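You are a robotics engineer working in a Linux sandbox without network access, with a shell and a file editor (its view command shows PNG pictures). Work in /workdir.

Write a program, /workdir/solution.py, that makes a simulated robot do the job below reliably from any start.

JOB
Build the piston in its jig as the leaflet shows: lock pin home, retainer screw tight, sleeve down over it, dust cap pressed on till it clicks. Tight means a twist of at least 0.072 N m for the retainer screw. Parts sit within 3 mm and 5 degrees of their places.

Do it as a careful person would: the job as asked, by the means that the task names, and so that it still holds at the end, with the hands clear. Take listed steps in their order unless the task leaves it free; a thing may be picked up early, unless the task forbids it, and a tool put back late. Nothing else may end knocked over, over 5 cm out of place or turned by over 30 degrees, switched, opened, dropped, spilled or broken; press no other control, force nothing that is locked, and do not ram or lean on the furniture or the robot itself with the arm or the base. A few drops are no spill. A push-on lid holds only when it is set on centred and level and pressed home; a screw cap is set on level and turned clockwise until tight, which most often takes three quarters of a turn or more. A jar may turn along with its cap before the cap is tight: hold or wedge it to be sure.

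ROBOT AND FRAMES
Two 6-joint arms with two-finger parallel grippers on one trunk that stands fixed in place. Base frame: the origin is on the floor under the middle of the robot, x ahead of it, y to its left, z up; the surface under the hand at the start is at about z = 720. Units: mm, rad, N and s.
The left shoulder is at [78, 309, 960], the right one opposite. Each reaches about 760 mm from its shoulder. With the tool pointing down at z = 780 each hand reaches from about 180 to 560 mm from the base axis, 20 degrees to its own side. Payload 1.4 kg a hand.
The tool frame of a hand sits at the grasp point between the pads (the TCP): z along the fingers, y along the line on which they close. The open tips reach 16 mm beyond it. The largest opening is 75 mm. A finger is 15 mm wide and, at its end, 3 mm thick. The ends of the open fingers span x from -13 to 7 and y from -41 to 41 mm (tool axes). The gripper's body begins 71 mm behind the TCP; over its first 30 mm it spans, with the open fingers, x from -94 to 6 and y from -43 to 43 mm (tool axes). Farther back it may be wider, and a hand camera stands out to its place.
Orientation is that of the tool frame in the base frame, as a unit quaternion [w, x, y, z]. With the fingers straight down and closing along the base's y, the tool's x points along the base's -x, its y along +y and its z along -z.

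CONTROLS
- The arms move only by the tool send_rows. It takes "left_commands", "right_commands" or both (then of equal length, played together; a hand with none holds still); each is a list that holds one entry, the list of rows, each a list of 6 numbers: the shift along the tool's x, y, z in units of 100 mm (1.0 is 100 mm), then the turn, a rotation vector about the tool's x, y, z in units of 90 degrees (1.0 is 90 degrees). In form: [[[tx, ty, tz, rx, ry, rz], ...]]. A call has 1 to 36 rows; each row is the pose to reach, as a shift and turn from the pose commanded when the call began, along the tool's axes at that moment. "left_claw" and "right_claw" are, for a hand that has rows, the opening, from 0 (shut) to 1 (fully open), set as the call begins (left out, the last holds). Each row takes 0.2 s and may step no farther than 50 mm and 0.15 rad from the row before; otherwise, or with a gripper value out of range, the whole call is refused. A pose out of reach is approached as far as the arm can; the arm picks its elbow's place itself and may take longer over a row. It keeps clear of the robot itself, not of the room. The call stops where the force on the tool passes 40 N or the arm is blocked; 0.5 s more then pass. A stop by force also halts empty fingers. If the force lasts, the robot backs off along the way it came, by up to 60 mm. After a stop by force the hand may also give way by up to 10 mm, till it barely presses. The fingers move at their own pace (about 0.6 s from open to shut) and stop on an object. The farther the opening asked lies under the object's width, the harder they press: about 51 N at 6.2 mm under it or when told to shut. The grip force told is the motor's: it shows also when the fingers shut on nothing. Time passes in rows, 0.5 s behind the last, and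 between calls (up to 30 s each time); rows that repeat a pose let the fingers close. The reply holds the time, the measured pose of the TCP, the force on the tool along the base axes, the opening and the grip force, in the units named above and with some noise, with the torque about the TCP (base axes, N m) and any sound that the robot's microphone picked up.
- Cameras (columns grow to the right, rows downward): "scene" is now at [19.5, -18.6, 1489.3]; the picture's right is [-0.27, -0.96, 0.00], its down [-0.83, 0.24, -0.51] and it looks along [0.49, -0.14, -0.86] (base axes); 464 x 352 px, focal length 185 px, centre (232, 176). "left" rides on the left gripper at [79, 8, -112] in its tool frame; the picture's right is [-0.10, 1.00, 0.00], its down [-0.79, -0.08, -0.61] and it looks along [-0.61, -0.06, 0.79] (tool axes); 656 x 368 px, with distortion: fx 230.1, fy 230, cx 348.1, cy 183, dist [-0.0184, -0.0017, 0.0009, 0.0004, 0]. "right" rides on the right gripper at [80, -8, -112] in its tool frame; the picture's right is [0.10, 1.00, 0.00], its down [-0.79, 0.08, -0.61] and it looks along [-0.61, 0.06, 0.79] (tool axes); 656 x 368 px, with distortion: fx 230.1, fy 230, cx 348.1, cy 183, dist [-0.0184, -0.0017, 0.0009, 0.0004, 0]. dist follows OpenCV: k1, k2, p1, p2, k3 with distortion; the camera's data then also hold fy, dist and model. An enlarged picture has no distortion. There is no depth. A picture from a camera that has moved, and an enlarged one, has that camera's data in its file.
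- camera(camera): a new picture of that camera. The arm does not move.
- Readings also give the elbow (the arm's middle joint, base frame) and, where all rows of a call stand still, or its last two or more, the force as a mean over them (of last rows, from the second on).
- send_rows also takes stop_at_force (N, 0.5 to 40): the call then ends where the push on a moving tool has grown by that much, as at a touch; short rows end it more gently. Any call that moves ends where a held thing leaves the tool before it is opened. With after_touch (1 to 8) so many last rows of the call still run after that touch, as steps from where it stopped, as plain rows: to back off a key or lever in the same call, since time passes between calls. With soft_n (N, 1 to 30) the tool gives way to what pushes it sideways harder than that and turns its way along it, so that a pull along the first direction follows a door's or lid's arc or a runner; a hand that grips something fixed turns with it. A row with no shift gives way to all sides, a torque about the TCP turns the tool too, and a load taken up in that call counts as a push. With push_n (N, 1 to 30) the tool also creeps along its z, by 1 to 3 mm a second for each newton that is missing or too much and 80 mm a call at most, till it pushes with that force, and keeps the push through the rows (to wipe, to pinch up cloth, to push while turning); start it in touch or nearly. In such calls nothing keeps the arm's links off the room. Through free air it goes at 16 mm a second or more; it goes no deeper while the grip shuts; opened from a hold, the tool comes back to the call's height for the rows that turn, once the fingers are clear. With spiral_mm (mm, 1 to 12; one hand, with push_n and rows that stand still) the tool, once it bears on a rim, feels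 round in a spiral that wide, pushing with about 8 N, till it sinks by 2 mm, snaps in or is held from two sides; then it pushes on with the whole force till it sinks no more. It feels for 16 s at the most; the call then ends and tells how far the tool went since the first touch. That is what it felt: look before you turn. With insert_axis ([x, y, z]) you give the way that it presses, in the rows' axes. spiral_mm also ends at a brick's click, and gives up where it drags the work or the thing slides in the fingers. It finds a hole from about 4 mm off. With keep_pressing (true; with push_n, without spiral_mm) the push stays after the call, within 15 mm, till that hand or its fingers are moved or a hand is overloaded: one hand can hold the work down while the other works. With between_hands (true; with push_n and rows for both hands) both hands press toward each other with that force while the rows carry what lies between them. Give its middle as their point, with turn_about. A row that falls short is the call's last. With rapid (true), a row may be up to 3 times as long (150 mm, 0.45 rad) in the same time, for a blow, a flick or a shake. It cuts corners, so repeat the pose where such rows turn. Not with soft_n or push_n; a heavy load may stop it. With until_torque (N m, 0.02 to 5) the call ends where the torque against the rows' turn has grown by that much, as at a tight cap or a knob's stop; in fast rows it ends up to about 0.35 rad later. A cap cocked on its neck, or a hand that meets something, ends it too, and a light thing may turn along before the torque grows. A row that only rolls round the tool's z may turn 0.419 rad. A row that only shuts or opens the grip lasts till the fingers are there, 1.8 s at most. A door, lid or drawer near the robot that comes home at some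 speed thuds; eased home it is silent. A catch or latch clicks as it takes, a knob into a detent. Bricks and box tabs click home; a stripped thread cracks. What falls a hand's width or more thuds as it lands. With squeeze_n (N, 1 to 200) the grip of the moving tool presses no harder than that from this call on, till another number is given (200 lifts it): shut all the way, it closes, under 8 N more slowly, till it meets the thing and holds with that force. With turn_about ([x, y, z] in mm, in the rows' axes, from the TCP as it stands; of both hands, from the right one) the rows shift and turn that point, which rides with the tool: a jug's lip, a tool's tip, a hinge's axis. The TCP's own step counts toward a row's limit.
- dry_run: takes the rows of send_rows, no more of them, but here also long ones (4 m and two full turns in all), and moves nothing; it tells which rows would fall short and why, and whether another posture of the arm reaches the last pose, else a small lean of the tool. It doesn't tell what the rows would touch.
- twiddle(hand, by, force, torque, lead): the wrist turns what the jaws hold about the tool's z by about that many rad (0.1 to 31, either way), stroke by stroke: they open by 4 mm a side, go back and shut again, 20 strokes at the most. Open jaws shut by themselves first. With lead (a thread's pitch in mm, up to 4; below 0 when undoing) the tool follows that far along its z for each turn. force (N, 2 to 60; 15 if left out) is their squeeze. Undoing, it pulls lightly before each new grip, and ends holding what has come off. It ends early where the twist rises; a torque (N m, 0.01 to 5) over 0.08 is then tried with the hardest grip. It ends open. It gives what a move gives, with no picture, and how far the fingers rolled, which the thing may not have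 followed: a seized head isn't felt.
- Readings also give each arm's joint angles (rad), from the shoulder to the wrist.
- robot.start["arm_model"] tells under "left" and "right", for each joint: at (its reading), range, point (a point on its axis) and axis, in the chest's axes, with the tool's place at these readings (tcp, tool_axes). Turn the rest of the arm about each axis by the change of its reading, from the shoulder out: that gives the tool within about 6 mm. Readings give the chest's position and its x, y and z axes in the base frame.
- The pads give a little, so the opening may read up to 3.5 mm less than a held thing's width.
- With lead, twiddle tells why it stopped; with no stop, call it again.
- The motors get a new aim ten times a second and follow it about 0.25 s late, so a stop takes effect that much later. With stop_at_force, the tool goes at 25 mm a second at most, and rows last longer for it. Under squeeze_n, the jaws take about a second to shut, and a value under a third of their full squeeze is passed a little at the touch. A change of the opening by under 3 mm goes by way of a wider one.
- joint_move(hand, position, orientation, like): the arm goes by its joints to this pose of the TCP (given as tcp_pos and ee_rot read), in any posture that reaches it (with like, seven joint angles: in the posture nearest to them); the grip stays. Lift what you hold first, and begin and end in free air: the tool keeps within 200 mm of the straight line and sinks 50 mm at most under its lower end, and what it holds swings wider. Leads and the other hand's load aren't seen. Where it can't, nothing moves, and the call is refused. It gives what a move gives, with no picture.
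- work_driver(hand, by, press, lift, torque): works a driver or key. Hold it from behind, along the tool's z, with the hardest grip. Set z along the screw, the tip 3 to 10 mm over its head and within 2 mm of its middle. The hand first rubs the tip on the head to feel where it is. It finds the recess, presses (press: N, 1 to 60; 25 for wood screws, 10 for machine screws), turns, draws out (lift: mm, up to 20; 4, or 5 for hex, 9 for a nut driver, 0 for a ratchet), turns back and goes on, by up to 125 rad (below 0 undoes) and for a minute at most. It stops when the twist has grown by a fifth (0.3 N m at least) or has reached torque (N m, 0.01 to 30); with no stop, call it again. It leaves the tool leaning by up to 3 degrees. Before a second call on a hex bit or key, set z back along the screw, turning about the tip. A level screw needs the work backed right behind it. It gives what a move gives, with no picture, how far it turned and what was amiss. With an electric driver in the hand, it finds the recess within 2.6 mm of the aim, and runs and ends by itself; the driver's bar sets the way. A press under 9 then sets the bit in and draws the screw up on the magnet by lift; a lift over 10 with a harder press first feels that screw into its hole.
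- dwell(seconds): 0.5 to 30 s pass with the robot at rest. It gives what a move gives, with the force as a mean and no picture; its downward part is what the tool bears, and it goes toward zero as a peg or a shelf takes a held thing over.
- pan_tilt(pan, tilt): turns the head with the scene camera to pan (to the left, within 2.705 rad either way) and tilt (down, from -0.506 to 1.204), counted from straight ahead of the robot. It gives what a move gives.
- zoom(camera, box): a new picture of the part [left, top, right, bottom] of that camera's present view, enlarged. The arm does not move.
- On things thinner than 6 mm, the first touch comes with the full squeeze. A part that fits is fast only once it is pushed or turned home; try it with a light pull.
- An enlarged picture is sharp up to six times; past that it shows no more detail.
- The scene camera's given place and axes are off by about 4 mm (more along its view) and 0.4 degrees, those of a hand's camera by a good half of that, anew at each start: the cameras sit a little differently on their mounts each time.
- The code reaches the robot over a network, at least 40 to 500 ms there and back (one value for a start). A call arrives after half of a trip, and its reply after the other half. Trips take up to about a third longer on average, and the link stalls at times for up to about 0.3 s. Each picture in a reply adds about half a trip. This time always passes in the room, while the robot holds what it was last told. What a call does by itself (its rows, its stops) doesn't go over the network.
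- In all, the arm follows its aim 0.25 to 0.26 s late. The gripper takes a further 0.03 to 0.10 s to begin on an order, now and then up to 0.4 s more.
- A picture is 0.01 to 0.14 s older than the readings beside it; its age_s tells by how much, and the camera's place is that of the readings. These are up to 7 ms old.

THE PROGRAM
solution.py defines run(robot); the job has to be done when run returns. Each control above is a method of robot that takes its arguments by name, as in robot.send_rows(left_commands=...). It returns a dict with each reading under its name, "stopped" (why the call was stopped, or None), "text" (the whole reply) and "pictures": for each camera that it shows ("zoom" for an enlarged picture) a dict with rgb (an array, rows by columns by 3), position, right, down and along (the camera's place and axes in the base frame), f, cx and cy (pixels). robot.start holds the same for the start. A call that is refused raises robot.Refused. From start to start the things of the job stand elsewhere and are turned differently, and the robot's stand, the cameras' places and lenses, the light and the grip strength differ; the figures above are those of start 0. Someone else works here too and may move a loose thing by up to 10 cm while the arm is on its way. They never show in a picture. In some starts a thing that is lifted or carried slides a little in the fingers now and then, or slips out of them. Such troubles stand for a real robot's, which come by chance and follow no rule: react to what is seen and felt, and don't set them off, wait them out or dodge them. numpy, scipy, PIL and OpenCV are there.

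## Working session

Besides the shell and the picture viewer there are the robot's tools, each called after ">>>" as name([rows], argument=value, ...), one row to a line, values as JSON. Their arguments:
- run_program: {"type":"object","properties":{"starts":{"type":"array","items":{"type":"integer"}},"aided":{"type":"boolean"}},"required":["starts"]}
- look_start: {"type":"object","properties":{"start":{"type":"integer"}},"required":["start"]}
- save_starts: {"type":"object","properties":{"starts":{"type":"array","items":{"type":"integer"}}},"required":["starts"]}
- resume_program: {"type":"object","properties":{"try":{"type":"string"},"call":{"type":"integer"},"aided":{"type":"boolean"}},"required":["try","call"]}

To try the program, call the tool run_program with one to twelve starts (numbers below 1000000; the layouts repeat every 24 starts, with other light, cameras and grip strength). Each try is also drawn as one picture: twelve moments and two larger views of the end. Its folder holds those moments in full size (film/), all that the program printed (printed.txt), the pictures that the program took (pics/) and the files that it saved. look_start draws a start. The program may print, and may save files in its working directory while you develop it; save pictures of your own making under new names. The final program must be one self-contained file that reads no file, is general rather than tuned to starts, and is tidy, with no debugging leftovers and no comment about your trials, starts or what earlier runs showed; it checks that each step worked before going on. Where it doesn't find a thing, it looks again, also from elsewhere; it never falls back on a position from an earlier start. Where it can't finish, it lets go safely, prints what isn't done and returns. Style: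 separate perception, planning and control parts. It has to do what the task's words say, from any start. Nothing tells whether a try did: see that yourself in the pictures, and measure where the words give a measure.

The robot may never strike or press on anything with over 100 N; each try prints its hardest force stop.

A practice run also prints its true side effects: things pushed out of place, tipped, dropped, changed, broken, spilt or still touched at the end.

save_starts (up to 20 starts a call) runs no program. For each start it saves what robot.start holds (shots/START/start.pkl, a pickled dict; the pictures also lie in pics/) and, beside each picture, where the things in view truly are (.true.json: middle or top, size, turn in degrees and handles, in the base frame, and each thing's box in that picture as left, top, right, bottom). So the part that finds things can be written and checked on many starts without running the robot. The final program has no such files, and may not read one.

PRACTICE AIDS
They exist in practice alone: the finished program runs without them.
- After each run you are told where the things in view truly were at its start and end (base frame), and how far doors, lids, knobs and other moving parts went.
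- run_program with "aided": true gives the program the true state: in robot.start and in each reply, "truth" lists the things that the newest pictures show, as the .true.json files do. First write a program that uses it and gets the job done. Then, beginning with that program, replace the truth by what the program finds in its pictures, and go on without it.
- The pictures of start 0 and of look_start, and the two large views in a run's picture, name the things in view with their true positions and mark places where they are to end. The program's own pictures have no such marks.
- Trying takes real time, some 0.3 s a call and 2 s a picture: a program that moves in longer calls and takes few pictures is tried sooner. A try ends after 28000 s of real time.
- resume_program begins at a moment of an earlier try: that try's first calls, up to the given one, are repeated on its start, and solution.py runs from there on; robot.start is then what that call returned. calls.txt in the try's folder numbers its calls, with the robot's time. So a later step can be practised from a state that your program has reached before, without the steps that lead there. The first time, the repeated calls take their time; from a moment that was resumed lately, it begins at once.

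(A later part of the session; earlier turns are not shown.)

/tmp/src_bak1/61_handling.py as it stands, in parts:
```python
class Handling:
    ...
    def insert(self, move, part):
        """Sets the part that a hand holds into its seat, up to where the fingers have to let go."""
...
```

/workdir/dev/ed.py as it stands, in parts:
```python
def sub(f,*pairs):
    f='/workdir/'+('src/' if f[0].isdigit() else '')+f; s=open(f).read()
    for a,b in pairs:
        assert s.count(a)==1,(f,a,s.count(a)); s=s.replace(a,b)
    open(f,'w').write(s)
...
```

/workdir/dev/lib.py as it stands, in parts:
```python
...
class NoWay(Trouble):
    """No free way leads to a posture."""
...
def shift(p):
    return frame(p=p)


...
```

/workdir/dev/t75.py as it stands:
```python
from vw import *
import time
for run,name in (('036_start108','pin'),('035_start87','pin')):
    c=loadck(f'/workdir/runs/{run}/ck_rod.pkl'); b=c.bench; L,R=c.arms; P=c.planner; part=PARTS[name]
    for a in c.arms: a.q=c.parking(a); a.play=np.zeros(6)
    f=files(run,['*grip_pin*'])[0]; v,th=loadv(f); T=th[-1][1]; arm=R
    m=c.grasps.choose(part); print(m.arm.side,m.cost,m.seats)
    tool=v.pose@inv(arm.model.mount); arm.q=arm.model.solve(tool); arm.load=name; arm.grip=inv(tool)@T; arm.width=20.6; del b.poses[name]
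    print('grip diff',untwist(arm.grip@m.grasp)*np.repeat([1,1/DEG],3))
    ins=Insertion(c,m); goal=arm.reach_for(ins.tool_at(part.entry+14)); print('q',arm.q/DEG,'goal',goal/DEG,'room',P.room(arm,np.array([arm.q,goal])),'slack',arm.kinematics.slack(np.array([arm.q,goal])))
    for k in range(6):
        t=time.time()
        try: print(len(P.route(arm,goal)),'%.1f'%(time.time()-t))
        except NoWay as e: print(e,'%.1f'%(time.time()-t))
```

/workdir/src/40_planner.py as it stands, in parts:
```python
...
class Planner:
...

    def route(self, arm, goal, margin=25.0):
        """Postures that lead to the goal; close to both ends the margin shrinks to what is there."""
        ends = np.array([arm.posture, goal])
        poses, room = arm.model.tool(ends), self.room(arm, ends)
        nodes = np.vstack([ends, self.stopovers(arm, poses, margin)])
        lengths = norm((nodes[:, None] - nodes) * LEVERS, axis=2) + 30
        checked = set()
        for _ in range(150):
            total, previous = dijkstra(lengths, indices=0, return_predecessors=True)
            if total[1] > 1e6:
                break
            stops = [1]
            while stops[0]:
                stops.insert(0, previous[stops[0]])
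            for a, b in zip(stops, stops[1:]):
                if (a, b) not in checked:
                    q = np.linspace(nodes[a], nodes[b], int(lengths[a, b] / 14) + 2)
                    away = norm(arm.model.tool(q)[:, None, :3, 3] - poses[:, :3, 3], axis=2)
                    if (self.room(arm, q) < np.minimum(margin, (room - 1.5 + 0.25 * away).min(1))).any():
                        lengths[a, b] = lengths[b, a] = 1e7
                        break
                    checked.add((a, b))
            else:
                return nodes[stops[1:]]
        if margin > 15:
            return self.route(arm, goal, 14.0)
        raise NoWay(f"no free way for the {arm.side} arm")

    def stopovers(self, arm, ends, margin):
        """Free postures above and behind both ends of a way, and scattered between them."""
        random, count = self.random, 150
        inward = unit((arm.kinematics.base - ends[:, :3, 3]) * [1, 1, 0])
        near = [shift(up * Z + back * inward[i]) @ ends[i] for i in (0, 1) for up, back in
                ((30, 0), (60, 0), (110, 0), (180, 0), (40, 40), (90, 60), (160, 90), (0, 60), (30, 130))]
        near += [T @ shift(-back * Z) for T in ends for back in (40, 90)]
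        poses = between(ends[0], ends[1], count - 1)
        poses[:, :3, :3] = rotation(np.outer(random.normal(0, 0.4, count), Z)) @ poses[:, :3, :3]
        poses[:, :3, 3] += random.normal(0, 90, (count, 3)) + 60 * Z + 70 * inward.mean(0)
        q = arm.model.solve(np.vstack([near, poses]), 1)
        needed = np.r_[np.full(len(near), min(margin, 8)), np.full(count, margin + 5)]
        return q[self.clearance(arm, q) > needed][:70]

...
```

```bash
cd /workdir; cat src/41_grasps.py src/61_handling.py
```

```text
def raised(T, height):
    """The tool's pose moved as straight up as it can be without a step toward either jaw."""
    jaws = T[..., :3, 1]
    return shift(height * unit(Z - jaws[..., 2:] * jaws)) @ T


def askew(T, angle):
    """The tool's pose swung about the upright between its fingertips."""
    return swung(T, place(T, 11 * Z), angle)


class Move:
    """A hand's grasp on a part (the tool in the part's frame), and the pose in which it sets the part down."""

    def __init__(self, part, arm, hold, grasp, goal, cost):
        self.part, self.arm, self.hold, self.grasp, self.goal, self.cost = part, arm, hold, grasp, goal, cost
        self.spare, self.skew, self.seats, self.topples = 15, 0.0, False, False

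    @property
    def opening(self):
        return min(OPEN, self.hold.width + self.spare)

    def tool_on(self, T):
        """The tool's pose in which the jaws shut on the part at T."""
        return askew(T @ self.grasp, self.skew)


class GraspPlanner:
    """Chooses hand and grasp so that a part can be both picked up and put where it has to go."""

    LIFT = 30.0
    # how much wider than the part the jaws open, how far askew they come (degrees), and what that costs
    STYLES = ((18, 0, 0), (11, 0, 1.5), (7, 0, 4), (26, 20, 5), (26, -20, 5), (34, 38, 8), (34, -38, 8))

    def __init__(self, planner):
        self.planner, self.bench = planner, planner.bench
        self.failures = []

    def ease(self, arm, poses, level=6.0):
        """How awkward each of the tool's poses is for the arm; infinite out of reach or down on the table."""
        q = arm.kinematics.solve(poses)
        slack = arm.kinematics.slack(q)
        corners = np.array([[80, 0, -115, 1], [-90, 30, -55, 1], [-90, -30, -55, 1]])
        cost = 0.25 / np.maximum(slack, 0.01) + 0.6 * q[..., 4] ** 2 + 0.1 * q[..., 5] ** 2
        cost += level * poses[..., 2, 1] ** 2 + 0.8 * (1 + poses[..., 2, 2])
        for failed, posture in self.failures:
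            cost += 2.5 * (failed is arm) * np.exp(-((q - posture) ** 2).sum(-1) / 0.5 ** 2)
        return np.where((slack > 0.08) & ((poses[..., 2, :] @ corners.T).min(-1) > TABLE + 8), cost, np.inf)

    @staticmethod
    def leverage(poses, seat):
        """How far the soft wrist stands beside the axis of a seat, in units of half the hand's length."""
        return norm(place(inv(seat) @ poses, [-44, 0, -240])[:, :2], axis=1) / 120

    def with_room(self, arm, cost, poses, opening, needed, but=()):
        """Adds to the costs what it takes to be in these poses with the jaws so far open."""
        cost, some = cost.copy(), np.isfinite(cost)
        if some.any():
            q = arm.model.solve(poses[some], 2)
            room = self.planner.clearance(arm, q, opening, NO_BALLS, but, True)
            tightness = 2 / np.maximum(room - needed + 1, 1) + self.planner.risk(arm, q, opening)
            cost[some] += np.where(room > needed, tightness, np.inf)
        return cost

    def pick_costs(self, arm, hold, part, T, spare, skew=0.0):
        if skew and not hold.slim:
            return np.full(len(hold.grasps), np.inf)
        poses, opening = askew(T @ hold.grasps, skew), min(OPEN, hold.width + spare)
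        cost = self.with_room(arm, self.ease(arm, poses), poses, opening, 0.3)
        cost = self.with_room(arm, cost, poses, hold.width, 0.3, [part.name])
        for lift in (0.3 * self.LIFT, self.LIFT):
            cost = self.with_room(arm, cost, raised(poses, lift), opening, 0.3)
        some = np.isfinite(cost)
        for lift in (12, 50) * some.any().item():
            eyes = (raised(poses[some], lift) @ arm.model.mount)[:, :3, 3]
            cost[some] += 2.5 * self.planner.things_hide(eyes, place(T, KINDS[part.name].middle), [part.name])
        return cost

    def seat_costs(self, arm, hold, part, seat):
        skin = place(part.before(seat, part.entry + 14), KINDS[part.name].shape.skin)
        if not hold.seats or any(p.distance(skin).min() < 8 for p in self.bench.prisms([part.name, *self.bench.mounted])):
            return np.full(len(hold.grasps), np.inf)
        poses, above = (part.before(seat, distance) @ hold.grasps for distance in (part.short + hold.early, part.entry + 14))
        cost = (self.ease(arm, poses) + self.ease(arm, above)) / 2
        cost += (0.1 + part.force / 16) * self.leverage(poses, seat) ** 2 + hold.early / 2
        end_on = np.exp(-(angle_between(place(hold.grasps, arm.model.mount[:3, 3]), -part.inward) / (22 * DEG)) ** 2)
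        cost += end_on * part.entry / 20
        cost = self.with_room(arm, cost, poses, hold.width + 10, 2, [part.name])
        for slip in shift(9 * Z) @ spin(Y, np.array([-5, 5]) * DEG) @ shift(-9 * Z):
            cost += 2 * np.isinf(self.with_room(arm, cost, poses @ slip, hold.width, -1, [part.name]))
        return self.with_room(arm, cost, above, hold.width, 6, [part.name])

    def costs(self, method, part, *arguments):
        return {(arm, hold): method(arm, hold, part, *arguments) for arm in self.planner.arms for hold in part.holds}

    @staticmethod
    def link(part, first, second, goal):
        """The best move with the costs first at the one end and second at the other."""
        moves = []
        for arm, hold in first:
            total = first[arm, hold] + hold.least_alike(second[arm, hold])
            a = total.argmin()
            b = np.where(hold.alike == hold.alike[a], second[arm, hold], np.inf).argmin()
            moves.append(Move(part, arm, hold, hold.grasps[a], goal @ hold.grasps[b] @ inv(hold.grasps[a]), total[a]))
        return min(moves, key=lambda move: move.cost)

    def best_move(self, part):
        """The move that seats a part or, if that is awkward, lays it out better."""
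        seat = self.bench.seat(part)
        seats = self.costs(self.seat_costs, part, seat)
        moves = []
        for spare, skew, penalty in self.STYLES:
            if moves and moves[0].cost < penalty + 9:
                break
            picks = self.costs(self.pick_costs, part, self.bench.poses[part.name], spare, skew * DEG)
            new = [self.link(part, picks, seats, seat)]
            new[0].seats = True
            if min([new[0].cost + penalty] + [move.cost for move in moves]) > 9:
                new += self.lay_outs(part, min(spare, 18), picks, seats)
            for move in new:
                move.spare, move.skew, move.cost = spare, skew * DEG, move.cost + penalty
            moves = sorted(moves + new, key=lambda move: move.cost)
        return moves[0]

    def choose(self, part):
        """The next move toward seating a part; it may take another part out of the way."""
        bench, move = self.bench, self.best_move(part)
        places = np.array([bench.middle(part.name), part.before(bench.seat(part), part.entry)[:3, 3]])
        for other in PARTS.values():
            if move.cost < 13 or other is part or other.name in bench.mounted or other.name not in bench.poses:
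                continue
            if norm(places - bench.middle(other.name), axis=1).min() < 170:
                kept = bench.poses.pop(other.name)
                freed = self.best_move(part).cost
                bench.poses[other.name] = kept
                if freed < min(move.cost - 6, 1e3):
                    picks = self.costs(self.pick_costs, other, kept, 15)
                    asides = self.lay_outs(other, 15, picks, picks)
                    if asides:
                        return min(asides, key=lambda aside: aside.cost)
        return move

    def free_ways(self, part):
        """The ways along which a lying part can be swept, each with the cost of where it then lies."""
        shape, middle = KINDS[part.name].shape, self.bench.middle(part.name)
        skin, ways = place(self.bench.poses[part.name], np.vstack([shape.skin, shape.spots])), []
        for way in np.vstack([ring(45, 0, 12), ring(28, 0, 12)]) if skin[:, 2].min() < TABLE + PLATES + 4 else []:
            swept = skin + np.linspace(0, 1, 10)[:, None, None] * way
            gaps = np.min([prism.distance(swept).min(1) for prism in self.bench.prisms([part.name]) + ROOM], 0)
            end = (middle + way)[:2]
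            if gaps[0] > -4.5 and gaps.min() > min(gaps[0], 0) - 2:
                ways.append((way, norm(end - np.clip(end, [320, -350], [480, 350])) / 12 - min(gaps[-1], 40) / 5))
        return sorted(ways, key=lambda item: item[1])

    def choose_sweep(self, part, lead=14):
        """A hand, and the poses between which its shut fingers sweep a part to a freer spot; None if there is none."""
        kind, middle, best = KINDS[part.name], self.bench.middle(part.name), (np.inf, None)
        for (way, at_end), share in itertools.product(self.free_ways(part), (0, -0.5, 0.5)):
            along, way = shift(middle) @ spin(Z, bearing(way)), way + lead * unit(way)
            skin = place(inv(along) @ self.bench.poses[part.name], kind.shape.skin)
            met = skin[abs(skin[:, 1] - share * kind.radius) < 0.25 * kind.radius]
            for arm in self.planner.arms if len(met) else []:
                poses = shift(place(along, [met[:, 0].min() - lead, share * kind.radius, skin[:, 2].min() + 1.5])) @ SWEEPING
                cost = (self.ease(arm, poses, 1.0) + self.ease(arm, shift(way) @ poses, 1.0)) / 2 + 5 * abs(share) + at_end
                cost[cost > min(best[0] - 1, np.sort(cost)[120])] = np.inf
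                for step, but in ((0, []), (24 * Z, []), (way / 3, [part.name]), (way / 1.5, [part.name]), (way, [part.name])):
                    cost = self.with_room(arm, cost, shift(6 * Z + step) @ poses, 0, 5, but)
                if cost.min() < best[0]:
                    best = cost.min(), (arm, poses[cost.argmin()], shift(way) @ poses[cost.argmin()])
        return best[1]

    def choose_push(self, part, seat):
        """The hand, and the pose of its shut fingers on the part, that push it home with the least strain on the wrist."""
        moves, now = [], self.bench.poses[part.name]
        poses = seat @ part.push.grasps
        for arm in self.planner.arms:
            cost = self.ease(arm, poses, 1.0) + 2 * self.leverage(poses, seat) ** 2
            cost[cost > np.sort(cost)[150]] = np.inf
            cost = self.with_room(arm, cost, poses, 0, 6, [part.name])
            cost = self.with_room(arm, cost, part.before(now, 3) @ part.push.grasps, 0, 2)
            cost = self.with_room(arm, cost, part.before(now, 12) @ part.push.grasps, 0, 6)
            moves.append(Move(part, arm, part.push, part.push.grasps[cost.argmin()], seat, cost.min()))
        move = min(moves, key=lambda move: move.cost)
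        if not np.isfinite(move.cost):
            raise Trouble(f"no hand can push the {part.name}")
        return move

    def choose_stroke(self, seat, arms, steps):
        """A hand, and its poses along an easy clockwise stroke about the screw, of up to so many steps of 10 degrees."""
        headings, best = np.arange(180, -181, -10) * DEG, (-np.inf, None, None)
        for arm in arms:
            toward = bearing(seat[:3, 3] - arm.kinematics.base)
            for grasp in TURNING:
                poses = shift(seat[:3, 3]) @ spin(Z, toward + headings) @ grasp
                cost = self.ease(arm, poses) + 3 * angle_between(grasp[:3, 2], -Z)
                for height in (3, 30):
                    cost = self.with_room(arm, cost, shift(height * Z) @ poses, 22, 2, ["screw"])
                for a, b in itertools.combinations(range(len(poses)), 2):
                    if 3 <= b - a <= steps and (b - a) / 2 - cost[a:b + 1].max() > best[0]:
                        best = (b - a) / 2 - cost[a:b + 1].max(), arm, poses[a:b + 1]
        if best[1] is None:
            raise Trouble("no hand can turn the screw")
        return best[1:]

    def free_spots(self, part, count=6):
        """Spots on the table with room for a part and a hand; later parts keep out of the pin's way to the jig."""
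        x, y = grid(np.arange(300, 540, 20.0), np.arange(-300, 301, 20.0))
        spots = np.c_[x, y, np.full(len(x), TABLE + 10)]
        prisms = self.bench.prisms([part.name])
        if part.name not in ("rod", "pin"):
            prisms.append(Prism(self.bench.poses["jig"] @ shift(-150 * X), [150, 80, 50]))
        room = np.min([prism.distance(spots) for prism in prisms], 0) - KINDS[part.name].radius
        merit, chosen = np.where(room > 12, np.minimum(room, 60) - abs(y) / 15 - abs(x - 400) / 8, -np.inf), []
        while len(chosen) < count and np.isfinite(merit).any():
            chosen.append(spots[merit.argmax()])
            merit[norm(spots - chosen[-1], axis=1) < 75] = -np.inf
        return chosen

    def lay_outs(self, part, spare, picks, seats):
        """Moves to free spots, with the cost of going on from there to the seat added."""
        kind, kept = KINDS[part.name], self.bench.poses[part.name]
        picks = {key: cost for key, cost in picks.items() if np.isfinite(cost).any()}
        seats = {key: cost for key, cost in seats.items() if np.isfinite(cost).any()}
        lays = [(rest, rest) for rest in kind.stable] + [(pose, HERE) for pose in kind.toppling if kept[2, 2] < 0]
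        lays = np.array([[kind.lying(pose, spot, heading * DEG) for pose in lay] for spot in self.free_spots(part) for lay in lays
                         for heading in range(0, 360, 30 if abs(lay[0][2, 2]) < 0.99 else 360)])
        if not (picks and seats and len(lays)):
            return []

        def estimate(costs, poses):
            totals = []
            for (arm, hold), cost in costs.items():
                cost = hold.least_alike(cost)
                some = np.isfinite(cost)
                totals.append((self.ease(arm, poses[:, None] @ hold.grasps[some]) + cost[some]).min(1))
            return np.min(totals, 0)

        moves = []
        for T, rest in lays[np.argsort(estimate(picks, lays[:, 0]) + np.minimum(estimate(seats, lays[:, 1]), 30))[:12]]:
            self.bench.poses[part.name] = T
            move = self.link(part, picks, {key: self.pick_costs(*key, part, T, spare) for key in picks}, T)
            if np.isfinite(move.cost):
                self.bench.poses[part.name] = rest
                again = {key: self.pick_costs(*key, part, rest, 18) for key in seats}
                move.cost += min(self.link(part, seats, again, rest).cost, 30)
                move.topples = not np.allclose(T, rest)
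                moves.append(move)
            if len(moves) == 3:
                break
        self.bench.poses[part.name] = kept
        return moves

    def letting_go(self, move, goal):
        """The tool's pose that sets a part down at the goal, or as nearly so as it still can after a slide in the fingers."""
        arm, kind = move.arm, KINDS[move.part.name]
        tools = between(goal @ inv(arm.grip), goal @ move.grasp, 4)
        tools = shift(np.outer(kind.lowest(goal) - kind.lowest(tools @ arm.grip), Z)) @ tools
        room = np.minimum(self.planner.clearance(arm, arm.model.solve(tools), extra=NO_BALLS, alone=True), 0)
        return shift(min(-room.max(), 8) * Z) @ tools[room.argmax()]
class Handling:
    """Picks parts up and lays them down."""

    SIGHTS = (50, 65, 80, 95, GraspPlanner.LIFT)
    TIPS = 12 * Z

    def __init__(self, cell):
        self.cell, self.bench, self.eyes, self.planner = cell, cell.bench, cell.eyes, cell.planner
        self.move, self.origin = None, None
        self.misses = dict.fromkeys(PARTS, 0)

    def fetch(self, part):
        """Ends with the part in a hand that can seat it; gives that hand's move."""
        self.cell.look_round()
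        for _ in range(7):
            move = self.approach(part)
            self.misses[move.part.name] += 1
            self.pick_up(move)
            self.misses[move.part.name] = 0
            if move.seats:
                return move
            self.lay_down(move, move.goal)
            if move.topples:
                self.eyes.forget(move.part.name)
        raise Trouble(f"the {part.name} does not come to lie so that it can be taken")

    def approach(self, part):
        """Chooses a move and looks at its part from above, until the look bears the choice out."""
        for _ in range(6):
            if part.name not in self.bench.poses:
                self.cell.search(part.name)
            move = self.cell.grasps.choose(part)
            arm, name = move.arm, move.part.name
            if move.cost + 7 * self.misses[name] > 18 and self.sweep(move.part):
                continue
            if not np.isfinite(move.cost):
                raise Trouble(f"no hand can get at the {name}")
            believed = move.tool_on(self.bench.poses[name])
            self.hover(arm, believed, move.opening)
            if not self.eyes.examine(arm, name):
                self.eyes.forget(name)
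                self.cell.search(name)
                continue
            change = untwist(inv(believed) @ move.tool_on(self.bench.poses[name]))
            if norm(change[:3]) < 12 and norm(change[3:]) < 6 * DEG:
                return move
        raise Trouble(f"the {part.name} is not to be found")

    def sweep(self, part):
        """Pushes a part that is hard to get at to a freer spot with the shut fingers; gives whether a hand could."""
        chosen = self.cell.grasps.choose_sweep(part)
        if chosen:
            arm, start, end = chosen
            self.cell.park(arm.other)
            arm.set_jaws(0, squeeze_n=25)
            self.cell.go(arm, arm.reach_for(shift(GraspPlanner.LIFT * Z) @ start), 150)
            arm.line(start, 25, False)
            arm.line(end, 25, False)
            arm.draw_back(shift(60 * Z) @ between(end, start, 5)[1])
            self.bench.poses[part.name] = shift(0.75 * (end - start)[:3, 3]) @ self.bench.poses[part.name]
            self.misses[part.name] = 0
            self.cell.park(arm)
            self.eyes.forget(part.name)
        return bool(chosen)

    def hover(self, arm, T, least):
        """Brings a hand over the pose T, with the jaws wide open for a free view if there is room for that."""
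        self.cell.park(arm.other)
        above = arm.model.solve(np.array([raised(T, height) for height in self.SIGHTS]))
        opening = OPEN if self.planner.clearance(arm, above[:-1], OPEN).max() > 7 else least
        if abs(arm.width - opening) > 3:
            arm.set_jaws(opening)
        self.cell.go(arm, above[np.minimum(self.planner.clearance(arm, above), 7).argmax()])

    def reach_in(self, move, T):
        """Brings the open fingers round a part; where a straight move misses, one joint alone carries them in."""
        arm, hold = move.arm, move.hold
        way = unit(T[:3, 3] - raised(T, 1)[:3, 3])
        lead, rate = arm.lead_joint(self.TIPS, way)
        arc = arm.reach_for(T) - np.outer(np.linspace(0, 13, 7), np.eye(6)[lead] * rate)
        room, blocked = self.planner.clearance(arm, arc, extra=NO_BALLS, alone=True), 0
        for attempt in range(7):
            if attempt:
                arm.line(raised(T, 14), 40)
            if attempt and room.min() > -0.3 and room[-1] > 4:
                arm.line_up(T, self.TIPS, way, 13, (hold.leeway / 2, 2 * DEG))
                arm.advance(T, self.TIPS, way, -3, free=True)
            else:
                arm.line(raised(T, 1), 30)
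            for _ in range(2):
                if arm.behind(T, self.TIPS, way) > 1:
                    arm.advance(T, self.TIPS, way, -0.3)
            left = arm.behind(T, self.TIPS, way)
            miss = place(T, self.TIPS) - place(arm.tool, self.TIPS) - np.clip(left, 0, hold.grounded) * way
            if norm(miss) < hold.leeway * (1 + 0.12 * attempt):
                return
            blocked += left > hold.grounded + hold.leeway + 1.5
            if blocked == 3:
                break
        raise Trouble(f"the fingers do not get round the {move.part.name}")

    def pick_up(self, move):
        arm, name = move.arm, move.part.name
        T = move.tool_on(self.bench.poses[name])
        arm.line(raised(T, GraspPlanner.LIFT), opening=move.opening)
        arm.line(raised(T, 12), 40)
        self.eyes.refine(arm, name)
        T = move.tool_on(self.bench.poses[name])
        self.reach_in(move, T)
        arm.set_jaws(0, squeeze_n=move.part.squeeze)
        if not -4.5 < arm.width - move.hold.width < 2.5:
            self.let_go(arm, move.opening)
            raise Trouble(f"the fingers did not shut on the {name} as they should")
        del self.bench.poses[name]
        self.move, self.origin = move, T @ inv(move.grasp)
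        grip = inv(arm.tool) @ self.origin
        arm.load, arm.grip = name, shift(-place(grip @ move.grasp, self.TIPS) * Y) @ grip
        arm.draw_back(shift(GraspPlanner.LIFT * Z) @ arm.tool)
        self.eyes.check_grip(arm)

    def let_go(self, arm, opening):
        """Opens the fingers and draws them away from what they held."""
        arm.relax()
        if arm.load:
            self.bench.poses[arm.load] = arm.tool @ arm.grip
        arm.load = None
        arm.set_jaws(opening)
        arm.draw_back(raised(arm.tool, GraspPlanner.LIFT + 10))

    def lay_down(self, move, goal):
        arm, grasps = move.arm, self.cell.grasps
        self.cell.go(arm, arm.reach_for(shift(grasps.LIFT * Z) @ grasps.letting_go(move, goal)), 150)
        self.eyes.check_grip(arm)
        arm.line(shift(-Z) @ grasps.letting_go(move, goal), 30, False)
        self.let_go(arm, min(move.opening, move.hold.width + 18))
        self.bench.poses[move.part.name] = goal

    def free_hands(self):
        """Puts back what a hand holds, and draws the hands away from the things; gives where a lost part fell."""
        fell = None
        for arm in self.cell.arms:
            arm.reserved = []
            if arm.load and arm.is_empty:
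                fell = place(arm.tool @ arm.grip, KINDS[arm.load].middle)
                self.eyes.last_seen[arm.load] = np.r_[fell[:2], TABLE]
                arm.load = None
            room = self.planner.room(arm, arm.posture)[0]
            if arm.load and room > -1:
                self.lay_down(self.move, self.origin)
            elif arm.load or room < 5:
                self.let_go(arm, arm.width + 12 * bool(arm.load or not arm.is_empty))
        return fell
```

```bash
cd /workdir; cat src/60_cell.py src/62_fitting.py src/70_job.py
```

```text
class Cell:
    """The robot at its bench: what it knows, and the moves that all steps share."""

    def __init__(self, robot):
        self.bench = Bench()
        self.arms = [Arm(robot, side) for side in ("left", "right")]
        self.arms[0].other, self.arms[1].other = self.arms[::-1]
        self.eyes = Eyes(robot, self.bench, self.arms)
        self.planner = Planner(self.bench, self.arms)
        self.grasps = GraspPlanner(self.planner)

    def parking(self, arm):
        return arm.kinematics.solve(shift([250, np.copysign(450, arm.kinematics.base[1]), 990]) @ DOWN)

    def go(self, arm, q, speed=220.0):
        if norm((q - arm.posture) * LEVERS) > 3:
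            arm.follow(self.planner.route(arm, q), speed)

    def park(self, arm):
        if norm((self.parking(arm) - arm.posture) * LEVERS) > 40:
            self.go(arm, self.parking(arm), 260)

    def park_both(self):
        for arm in sorted(self.arms, key=lambda arm: -arm.tool[2, 3]):
            self.park(arm)

    def look_round(self):
        """Takes the hands out of the head's view and brings the places of the loose things up to date; gives the view."""
        self.park_both()
        return self.eyes.survey_again()

    def watch(self, arm, target, but):
        """Brings a hand to where it sees the target; gives a list with that hand, or an empty one."""
        for _ in range(2):
            q = self.planner.lookout(arm, target, but)
            with contextlib.suppress(NoWay):
                if q is not None:
                    self.go(arm, q)
                    return [arm]
        return []

    def wake(self):
        """Finds the things, and learns where the hands truly are."""
        for arm in self.arms:
            arm.jump(self.parking(arm))
            arm.open_wide()
            self.eyes.fit_mount(arm)
        for pan in (0.0, -0.15, 0.15):
            self.eyes.face_bench(pan)
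            self.eyes.survey()
            if all(name in self.bench.poses for name in ("jig", "driver")):
                break
        if "jig" not in self.bench.poses:
            raise Trouble("the jig is not to be found")
        jig = self.bench.poses["jig"]
        self.bench.poses["jig"] = shift([*jig[:2, 3], TABLE]) @ spin(Z, bearing(jig[:3, 0]))
        for arm in self.arms:
            self.calibrate(arm)
            self.park(arm)
        for name in [name for name in PARTS if name not in self.bench.poses]:
            with contextlib.suppress(Trouble):
                self.search(name)

    def calibrate(self, arm, count=8):
        """Shows the jig to a hand's camera from postures that differ as much as they can."""
        target = place(self.bench.poses["jig"], 45 * Z)
        sights = arm.model.sights
        for _ in range(3 * count):
            if len(sights) >= count:
                return
            first = len(sights) < 2
            q, eyes = self.planner.viewpoints(arm, target, (250, 330) if first else (190, 280), 58 if first else 40, but=["jig"])
            way = unit(eyes - target)
            q = q[(way[:, 2] > 0.35) & (way[:, 2] < 0.9) & (way[:, 0] < 0.3)]
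            apart = norm((q[:, None] - ([s[0] for s in sights] or [arm.posture])) * [1.5, 1, 1, 1, 1, 0.6], axis=2).min(1)
            order = np.argsort(-apart if sights else apart)
            with contextlib.suppress(Trouble):
                if len(order):
                    arm.follow(self.planner.route(arm, q[self.planner.random.choice(order[:4])], 55 if first else 30), 260)
                    self.eyes.sight_jig(arm, (45, 28, 20, 14)[min(len(sights), 3)])
        raise Trouble(f"the {arm.side} camera does not make out the jig")

    def overlook(self, target, distances, slope, but=()):
        """Brings a hand over a spot on the table; gives that hand, if one can get there."""
        arm, q = self.planner.overlook(target, distances, slope, but)
        with contextlib.suppress(NoWay):
            if arm:
                self.park(arm.other)
                arm.open_wide()
                self.go(arm, q)
                return arm
        return None

    def search(self, name):
        """Looks for a loose part with the head's camera, then with the hands', first where the head cannot see."""
        bench, eyes = self.bench, self.eyes
        view = self.look_round()
        (eyes.mark_unchanged if name in eyes.first_poses else eyes.mark_known)(view, name)
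        if self.follow_up(name, eyes.likely_poses(view, name)[:4]):
            return
        x, y = grid(*(np.arange(low, high, 20.0) for low, high in AREA.T))
        spots = np.c_[x, y, np.full(len(x), TABLE + 8)]
        near = norm(spots[:, None] - spots[::3], axis=2) < 90
        free = np.min([prism.distance(spots + 5 * Z) for prism in bench.prisms()], 0) > 0
        chance = np.where(view.screened(spots), 10.0, 1.0) * free
        chance *= 1 + 19 * (norm(spots - eyes.last_seen.get(name, 0), axis=1) < 160)
        for _ in range(9):
            around = near[:, (chance @ near).argmax()]
            target = np.average(spots[around], 0, chance[around] + 1e-9)
            chance[around] *= 0.5
            arm = self.overlook(target, (220, 330), 90 * DEG)
            if arm:
                view = eyes.look(arm, target, 130)
                in_sight = view.inside(view.project(spots), 30) & ~view.screened(spots)
                chance[in_sight & (norm(spots - target, axis=1) < 150)] *= 0.05
                eyes.mark_known(view, name)
                if self.follow_up(name, eyes.likely_poses(view, name)[:1]):
                    return
        raise Trouble(f"the {name} is not to be found")

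    def follow_up(self, name, poses):
        """Takes a close look at each place where a part may lie; gives whether it was found."""
        for T in poses:
            self.bench.poses[name] = T
            arm = self.overlook(self.bench.middle(name), (170, 240), 62 * DEG, [name])
            if arm and self.eyes.examine(arm, name, fallen=True):
                return True
            self.eyes.forget(name, refuted=True)
        return False
class Insertion:
    """Sets the part that a hand holds into its seat, up to where the fingers have to let go."""

    GAP = 5.5

    def __init__(self, cell, move):
        self.cell, self.arm, self.part = cell, move.arm, move.part
        self.turn = inv(cell.bench.seat(move.part)) @ move.goal
        self.way = move.goal[:3, :3] @ move.part.inward
        self.observers = []

    def tool_at(self, distance):
        return self.part.before(self.cell.bench.seat(self.part) @ self.turn, distance) @ inv(self.arm.grip)

    @property
    def tip(self):
        return place(self.arm.grip, self.part.tip)

    @property
    def short(self):
        return self.part.let_go_at(self.arm.grip)

    @property
    def left(self):
        """How far the part still has to go."""
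        return self.arm.behind(self.tool_at(0), self.tip, self.way)

    @property
    def aside(self):
        """How far its tip is beside the seat's axis."""
        return norm(np.cross(place(self.tool_at(0), self.tip) - place(self.arm.tool, self.tip), self.way))

    def has_entered(self):
        entry = self.part.entry
        return self.left < max(entry - min(2, entry / 4), min(self.short + 1.2, entry - 0.3)) and self.aside < 3 + entry / 20

    def measure(self):
        cell, arm = self.cell, self.arm
        cell.eyes.measure(arm, self.observers, self.part)
        if cell.planner.clearance(arm, arm.reach_for(self.tool_at(self.short)), extra=NO_BALLS, alone=True)[0] < -1.5:
            raise Trouble(f"the {self.part.name} has turned too far in the fingers")
        if self.short > self.part.entry - 0.7 and not self.has_entered():
            raise Trouble(f"the {self.part.name} sits too deep in the fingers")

    def carry_out(self):
        """Gives the hands that then see the part."""
        cell, arm, part = self.cell, self.arm, self.part
        if not self.has_entered():
            cell.go(arm, arm.reach_for(self.tool_at(part.entry + 14)), 150)
        for attempt in range(7):
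            if attempt % 2 == 0:
                arm.reserved = [arm.reach_for(self.tool_at(part.short))]
                self.observers = cell.watch(arm.other, place(self.tool_at(part.entry + 3), self.tip), [part.on])
                arm.reserved = []
            if not self.has_entered():
                self.enter()
            if self.work_in():
                return [arm, *self.observers]
            self.withdraw()
        raise Trouble(f"the {part.name} does not go in")

    def work_in(self):
        """Feeds the part on as long as it is seen to be on its way in; gives whether the fingers may let go."""
        arm, part = self.arm, self.part
        hopeful = self.has_entered()
        for _ in range(3):
            before = self.left
            if hopeful:
                arm.feed(self.tool_at(self.short), self.tip, self.way, part.force)
            stuck = hopeful and self.left > max(before - 0.5, self.short + 1)
            arm.relax()
            self.measure()
            if self.left < self.short + part.slack and (self.has_entered() or self.aside < part.tolerance[0]):
                return True
            hopeful = self.has_entered() or self.left < part.entry + 1.5 and self.aside < 2.5 * part.tolerance[0]
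            if stuck or not hopeful:
                break
        return False

    def enter(self):
        arm, part = self.arm, self.part
        for content in (1, 1.4, 1.8, 2.2):
            self.measure()
            touching = self.tool_at(max(part.entry - 0.7, self.short))
            if not arm.line_up(touching, self.tip, self.way, self.GAP, part.tolerance, content):
                break
        for beyond in (1.0, 3.0):
            if not self.has_entered():
                arm.advance(self.tool_at(max(part.entry - 4, self.short)), self.tip, self.way, beyond)

    def withdraw(self):
        arm, part = self.arm, self.part
        if self.left < part.entry - 4:
            arm.feed(self.tool_at(part.entry - 4), self.tip, -self.way, part.force, enough=3.0)
        arm.relax()
        arm.line(self.tool_at(part.entry + self.GAP + 4), 30, False)


def push_home(cell, part, limit, beyond):
    """Pushes a part into its seat with shut fingers, with up to that force or till it clicks; gives the hand."""
    now = cell.bench.poses[part.name]
    seat = now @ shift(part.inward * cell.bench.misfit(part)[0])
    move = cell.grasps.choose_push(part, seat)
    arm, way, tips = move.arm, seat[:3, :3] @ part.inward, place(inv(move.grasp), part.shown)
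    cell.park(arm.other)
    arm.set_jaws(0, squeeze_n=25)
    cell.go(arm, arm.reach_for(part.before(now, 12) @ move.grasp), 150)
    cell.eyes.set_true(arm)
    arm.line_up(now @ move.grasp, tips, way, 8, (1.2, 2 * DEG))
    arm.feed(part.before(seat, -beyond) @ move.grasp, tips, way, limit, 6.0, until_click=True)
    arm.relax()
    arm.draw_back(part.before(seat, 25) @ move.grasp)
    return arm


class Tightening:
    """Turns the screw home with the fingertips, stroke by stroke; they slide on its head before harm is done."""

    SQUEEZE, OPENING = 46, 21.0
    FREE_TWIST, TIGHT_TWIST = 0.06, 0.06

    def __init__(self, cell):
        self.cell = cell
        self.seat = shift(cell.bench.seat(PARTS["screw"])[:3, 3])
        self.axis = cell.bench.poses["jig"][:3, 3]
        self.arm, long = cell.grasps.choose_stroke(self.seat, cell.arms, 14)
        short = cell.grasps.choose_stroke(self.seat, [self.arm], 6)[1]
        self.long, self.short = inv(self.seat) @ long, inv(self.seat) @ short
        self.drift = np.zeros(3)

    def carry_out(self):
        """Gives the hand, once three of the last four strokes have met the twist of a tight screw."""
        cell, arm = self.cell, self.arm
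        cell.park(arm.other)
        arm.set_jaws(self.OPENING)
        cell.go(arm, arm.reach_for(shift(25 * Z) @ self.seat @ self.long[0]), 150)
        stroke, free, tight, missed = self.long, [self.FREE_TWIST] * 2, [], 0
        arm.line(shift(7 * Z) @ self.seat @ stroke[0], 40)
        for _ in range(60):
            self.seat = cell.eyes.gauge_stack([arm])
            met = self.turn(stroke)
            missed = missed + 1 if met is None else 0
            if met is not None:
                tight.append(met > np.median(free) + self.TIGHT_TWIST)
                free += [met] * (not tight[-1])
            if missed == 3 or sum(tight[-4:]) >= 3:
                break
            stroke = self.short if missed or any(tight[-2:]) else self.long
            self.hover_to(self.seat @ stroke[0])
        arm.draw_back(shift(30 * Z) @ arm.tool)
        if sum(tight[-4:]) < 3:
            raise Trouble("the screw does not come tight")
        return arm

    def hover_to(self, T):
        """Takes the open fingers round the screw's head to just over a pose."""
        now, axis = self.arm.tool, self.seat[:3, 3]
        poses = between(now, T, 12)
        tips = place(inv(T), axis)
        poses[:, :3, 3] = axis + 5 * Z - poses[:, :3, :3] @ tips
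        self.arm.follow(self.arm.reach_for(poses), 280)

    def turn(self, stroke):
        """One stroke, which ends on the jig's axis. Gives the twist at its end, or None if the fingers lost the head."""
        arm, poses, level = self.arm, self.seat @ stroke, np.array([1, 1, 0])
        tips = place(inv(poses[0]), self.seat[:3, 3])
        arm.line_up(poses[0], tips, -Z, 4, (1.2, 3 * DEG))
        for beyond in (0.8, 1.5):
            if arm.behind(poses[0], tips, -Z) > 1.2:
                arm.advance(poses[0], tips, -Z, beyond)
        share = np.arange(len(poses))[:, None] / (len(self.long) - 1)
        way = (self.axis - self.seat[:3, 3]) * level - self.drift
        met = None
        with contextlib.suppress(Stopped):
            arm.set_jaws(0, squeeze_n=self.SQUEEZE)
            if 6.2 < arm.width < 9.8:
                ways = arm.follow(arm.reach_for(shift(share * way) @ poses), 220, False, press=-2 * Z)
                self.drift += 0.4 * (place(arm.tool, tips) - self.axis) * level * (stroke is self.long)
                met = -arm.twist_felt(tips, ways) if arm.width > 5.5 else None
        arm.set_jaws(self.OPENING)
        return met
# ======================================================================================================
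# The job
# ======================================================================================================

class Job:
    """Mounts the parts one after the other, and looks after each try whether it worked."""

    TRIES = 8

    def __init__(self, robot):
        self.cell = Cell(robot)
        self.bench, self.eyes = self.cell.bench, self.cell.eyes
        self.handling = Handling(self.cell)
        self.troubles = (Trouble, robot.Refused)
        self.screw_is_tight = False
        self.finishes = {"pin": self.push_pin, "screw": self.tighten_screw, "cap": self.press_cap}

    def mount(self, part):
        upset = False
        for arm in self.cell.arms:
            arm.clicked = False
        for _ in range(self.TRIES):
            try:
                if upset:
                    self.recover(part)
                upset = False
                if self.work_on(part):
                    self.bench.mount(part)
                    return
            except self.troubles as trouble:
                print(f"{part.name}: {trouble}")
                self.cell.grasps.failures += [(arm, arm.posture) for arm in self.cell.arms]
                upset = True
        raise Trouble(f"the {part.name} is not home after {self.TRIES} tries")

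    def work_on(self, part):
        """Does what is still to be done for a part; gives whether it is then home."""
        finish = self.finishes.get(part.name)
        if not (self.bench.has_entered(part) if finish else self.bench.is_home(part)):
            move = self.handling.fetch(part)
            arms = Insertion(self.cell, move).carry_out()
            self.handling.let_go(move.arm, move.hold.width + 10)
            self.eyes.inspect(arms, part)
        if finish and not (self.bench.has_entered(part) and finish(part)):
            return False
        return self.bench.is_home(part)

    def recover(self, part):
        """Frees the hands, and looks at the seat if the part may be there; elsewhere it has to be looked for."""
        fell, seat = self.handling.free_hands(), self.bench.seat(part)
        if fell is not None and norm(np.cross(fell - seat[:3, 3], seat[:3, 2])) < 25:
            self.bench.poses[part.name] = seat
        if self.bench.misfit(part)[1] < 25 and self.bench.misfit(part)[0] < part.entry + 20:
            self.look_at(part, [])
        else:
            self.eyes.forget(part.name)

    def look_at(self, part, arms):
        """Measures a part at its seat with the given hands, where they are, and with the others from the side."""
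        target = place(self.bench.poses[part.name], part.shown / 2)
        for arm in [arm for arm in self.cell.arms if arm not in arms]:
            arms = arms + self.cell.watch(arm, target, [part.name, part.on])
        self.eyes.inspect(arms, part)

    def push_pin(self, part):
        if not self.bench.is_home(part):
            self.look_at(part, [push_home(self.cell, part, 5, 2.5)])
        return True

    def tighten_screw(self, part):
        if not self.screw_is_tight:
            arm = Tightening(self.cell).carry_out()
            self.screw_is_tight = True
            self.look_at(part, [arm])
        return True

    def press_cap(self, part):
        if not any(arm.clicked for arm in self.cell.arms):
            self.look_at(part, [push_home(self.cell, part, 22, 8)])
        return any(arm.clicked for arm in self.cell.arms)

    def withdraw(self):
        """Leaves the bench with empty hands."""
        for step in (self.handling.free_hands, self.handling.free_hands, self.cell.park_both):
            try:
                step()
            except self.troubles as trouble:
                print(f"While drawing the hands back: {trouble}")


def run(robot):
    job = Job(robot)
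    try:
        job.cell.wake()
        for part in PARTS.values():
            job.mount(part)
    except job.troubles as trouble:
        print(f"Giving up: {trouble}")
    job.withdraw()
    missing = [name for name in PARTS if name not in job.bench.mounted]
    print(f"Not done: {', '.join(missing)}" if missing else "The piston is built.")
```

```bash
cd /workdir; python3 - <<'E'
import sys; sys.path.insert(0,'dev')
from ed import *
sub('40_planner.py',
('''    def route(self, arm, goal, margin=25.0):
        """Postures that lead to the goal; close to both ends the margin shrinks to what is there."""
        ends = np.array([arm.posture, goal])
''','''    def route(self, arm, goal, margin=25.0):
        """Postures that lead to the goal, with that margin to all things or else with a smaller one."""
        for margin in (margin, 14, 14, 10, 10, 7):
            way = self.way(arm, goal, margin)
            if way is not None:
                return way
        raise NoWay(f"no free way for the {arm.side} arm")

    def way(self, arm, goal, margin):
        """The shortest way over random stopovers, or None; close to both ends the margin shrinks to what is there."""
        ends = np.array([arm.posture, goal])
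'''),
('''        if margin > 15:
            return self.route(arm, goal, 14.0)
        raise NoWay(f"no free way for the {arm.side} arm")

    def stopovers''','''        return None

    def stopovers'''),
('''        near += [T @ shift(-back * Z) for T in ends for back in (40, 90)]
''','''        near += [T @ shift(-back * Z) for T in ends for back in (40, 90)]
        near += [shift(random.normal(0, 35, 3) + 15 * Z) @ T for T in ends for _ in range(8 * (margin < 15))]
'''))
E
python3 build.py lib; cd dev; time python3 t75.py
```

```text
right 9.818376076795252 True
grip diff [ 0.06 -0.17 -1.1   0.23 -0.18  0.36]
q [  9.79  67.58 -42.97 -43.72  20.91  69.19] goal [  12.91   23.69   61.04 -122.83   21.2   -26.41] room [31.02  7.04] slack [0.45 0.42]
3 4.2
3 11.5
2 4.1
no free way for the right arm 24.7
3 18.2
3 22.7
right 4.8295587418912564 True
grip diff [-0.51 -0.36  0.83  0.5   3.13  0.14]
q [ 33.98  60.21 -26.84 -54.71  -3.17 -12.33] goal [ 39.18  25.13  43.51 -94.53 -18.25 -36.56] room [18.25 10.35] slack [0.73 0.72]
3 1.3
2 8.9
3 9.5
3 2.4
3 8.6
2 4.3
real	2m4.574s
user	2m3.716s
sys	0m0.933s
```

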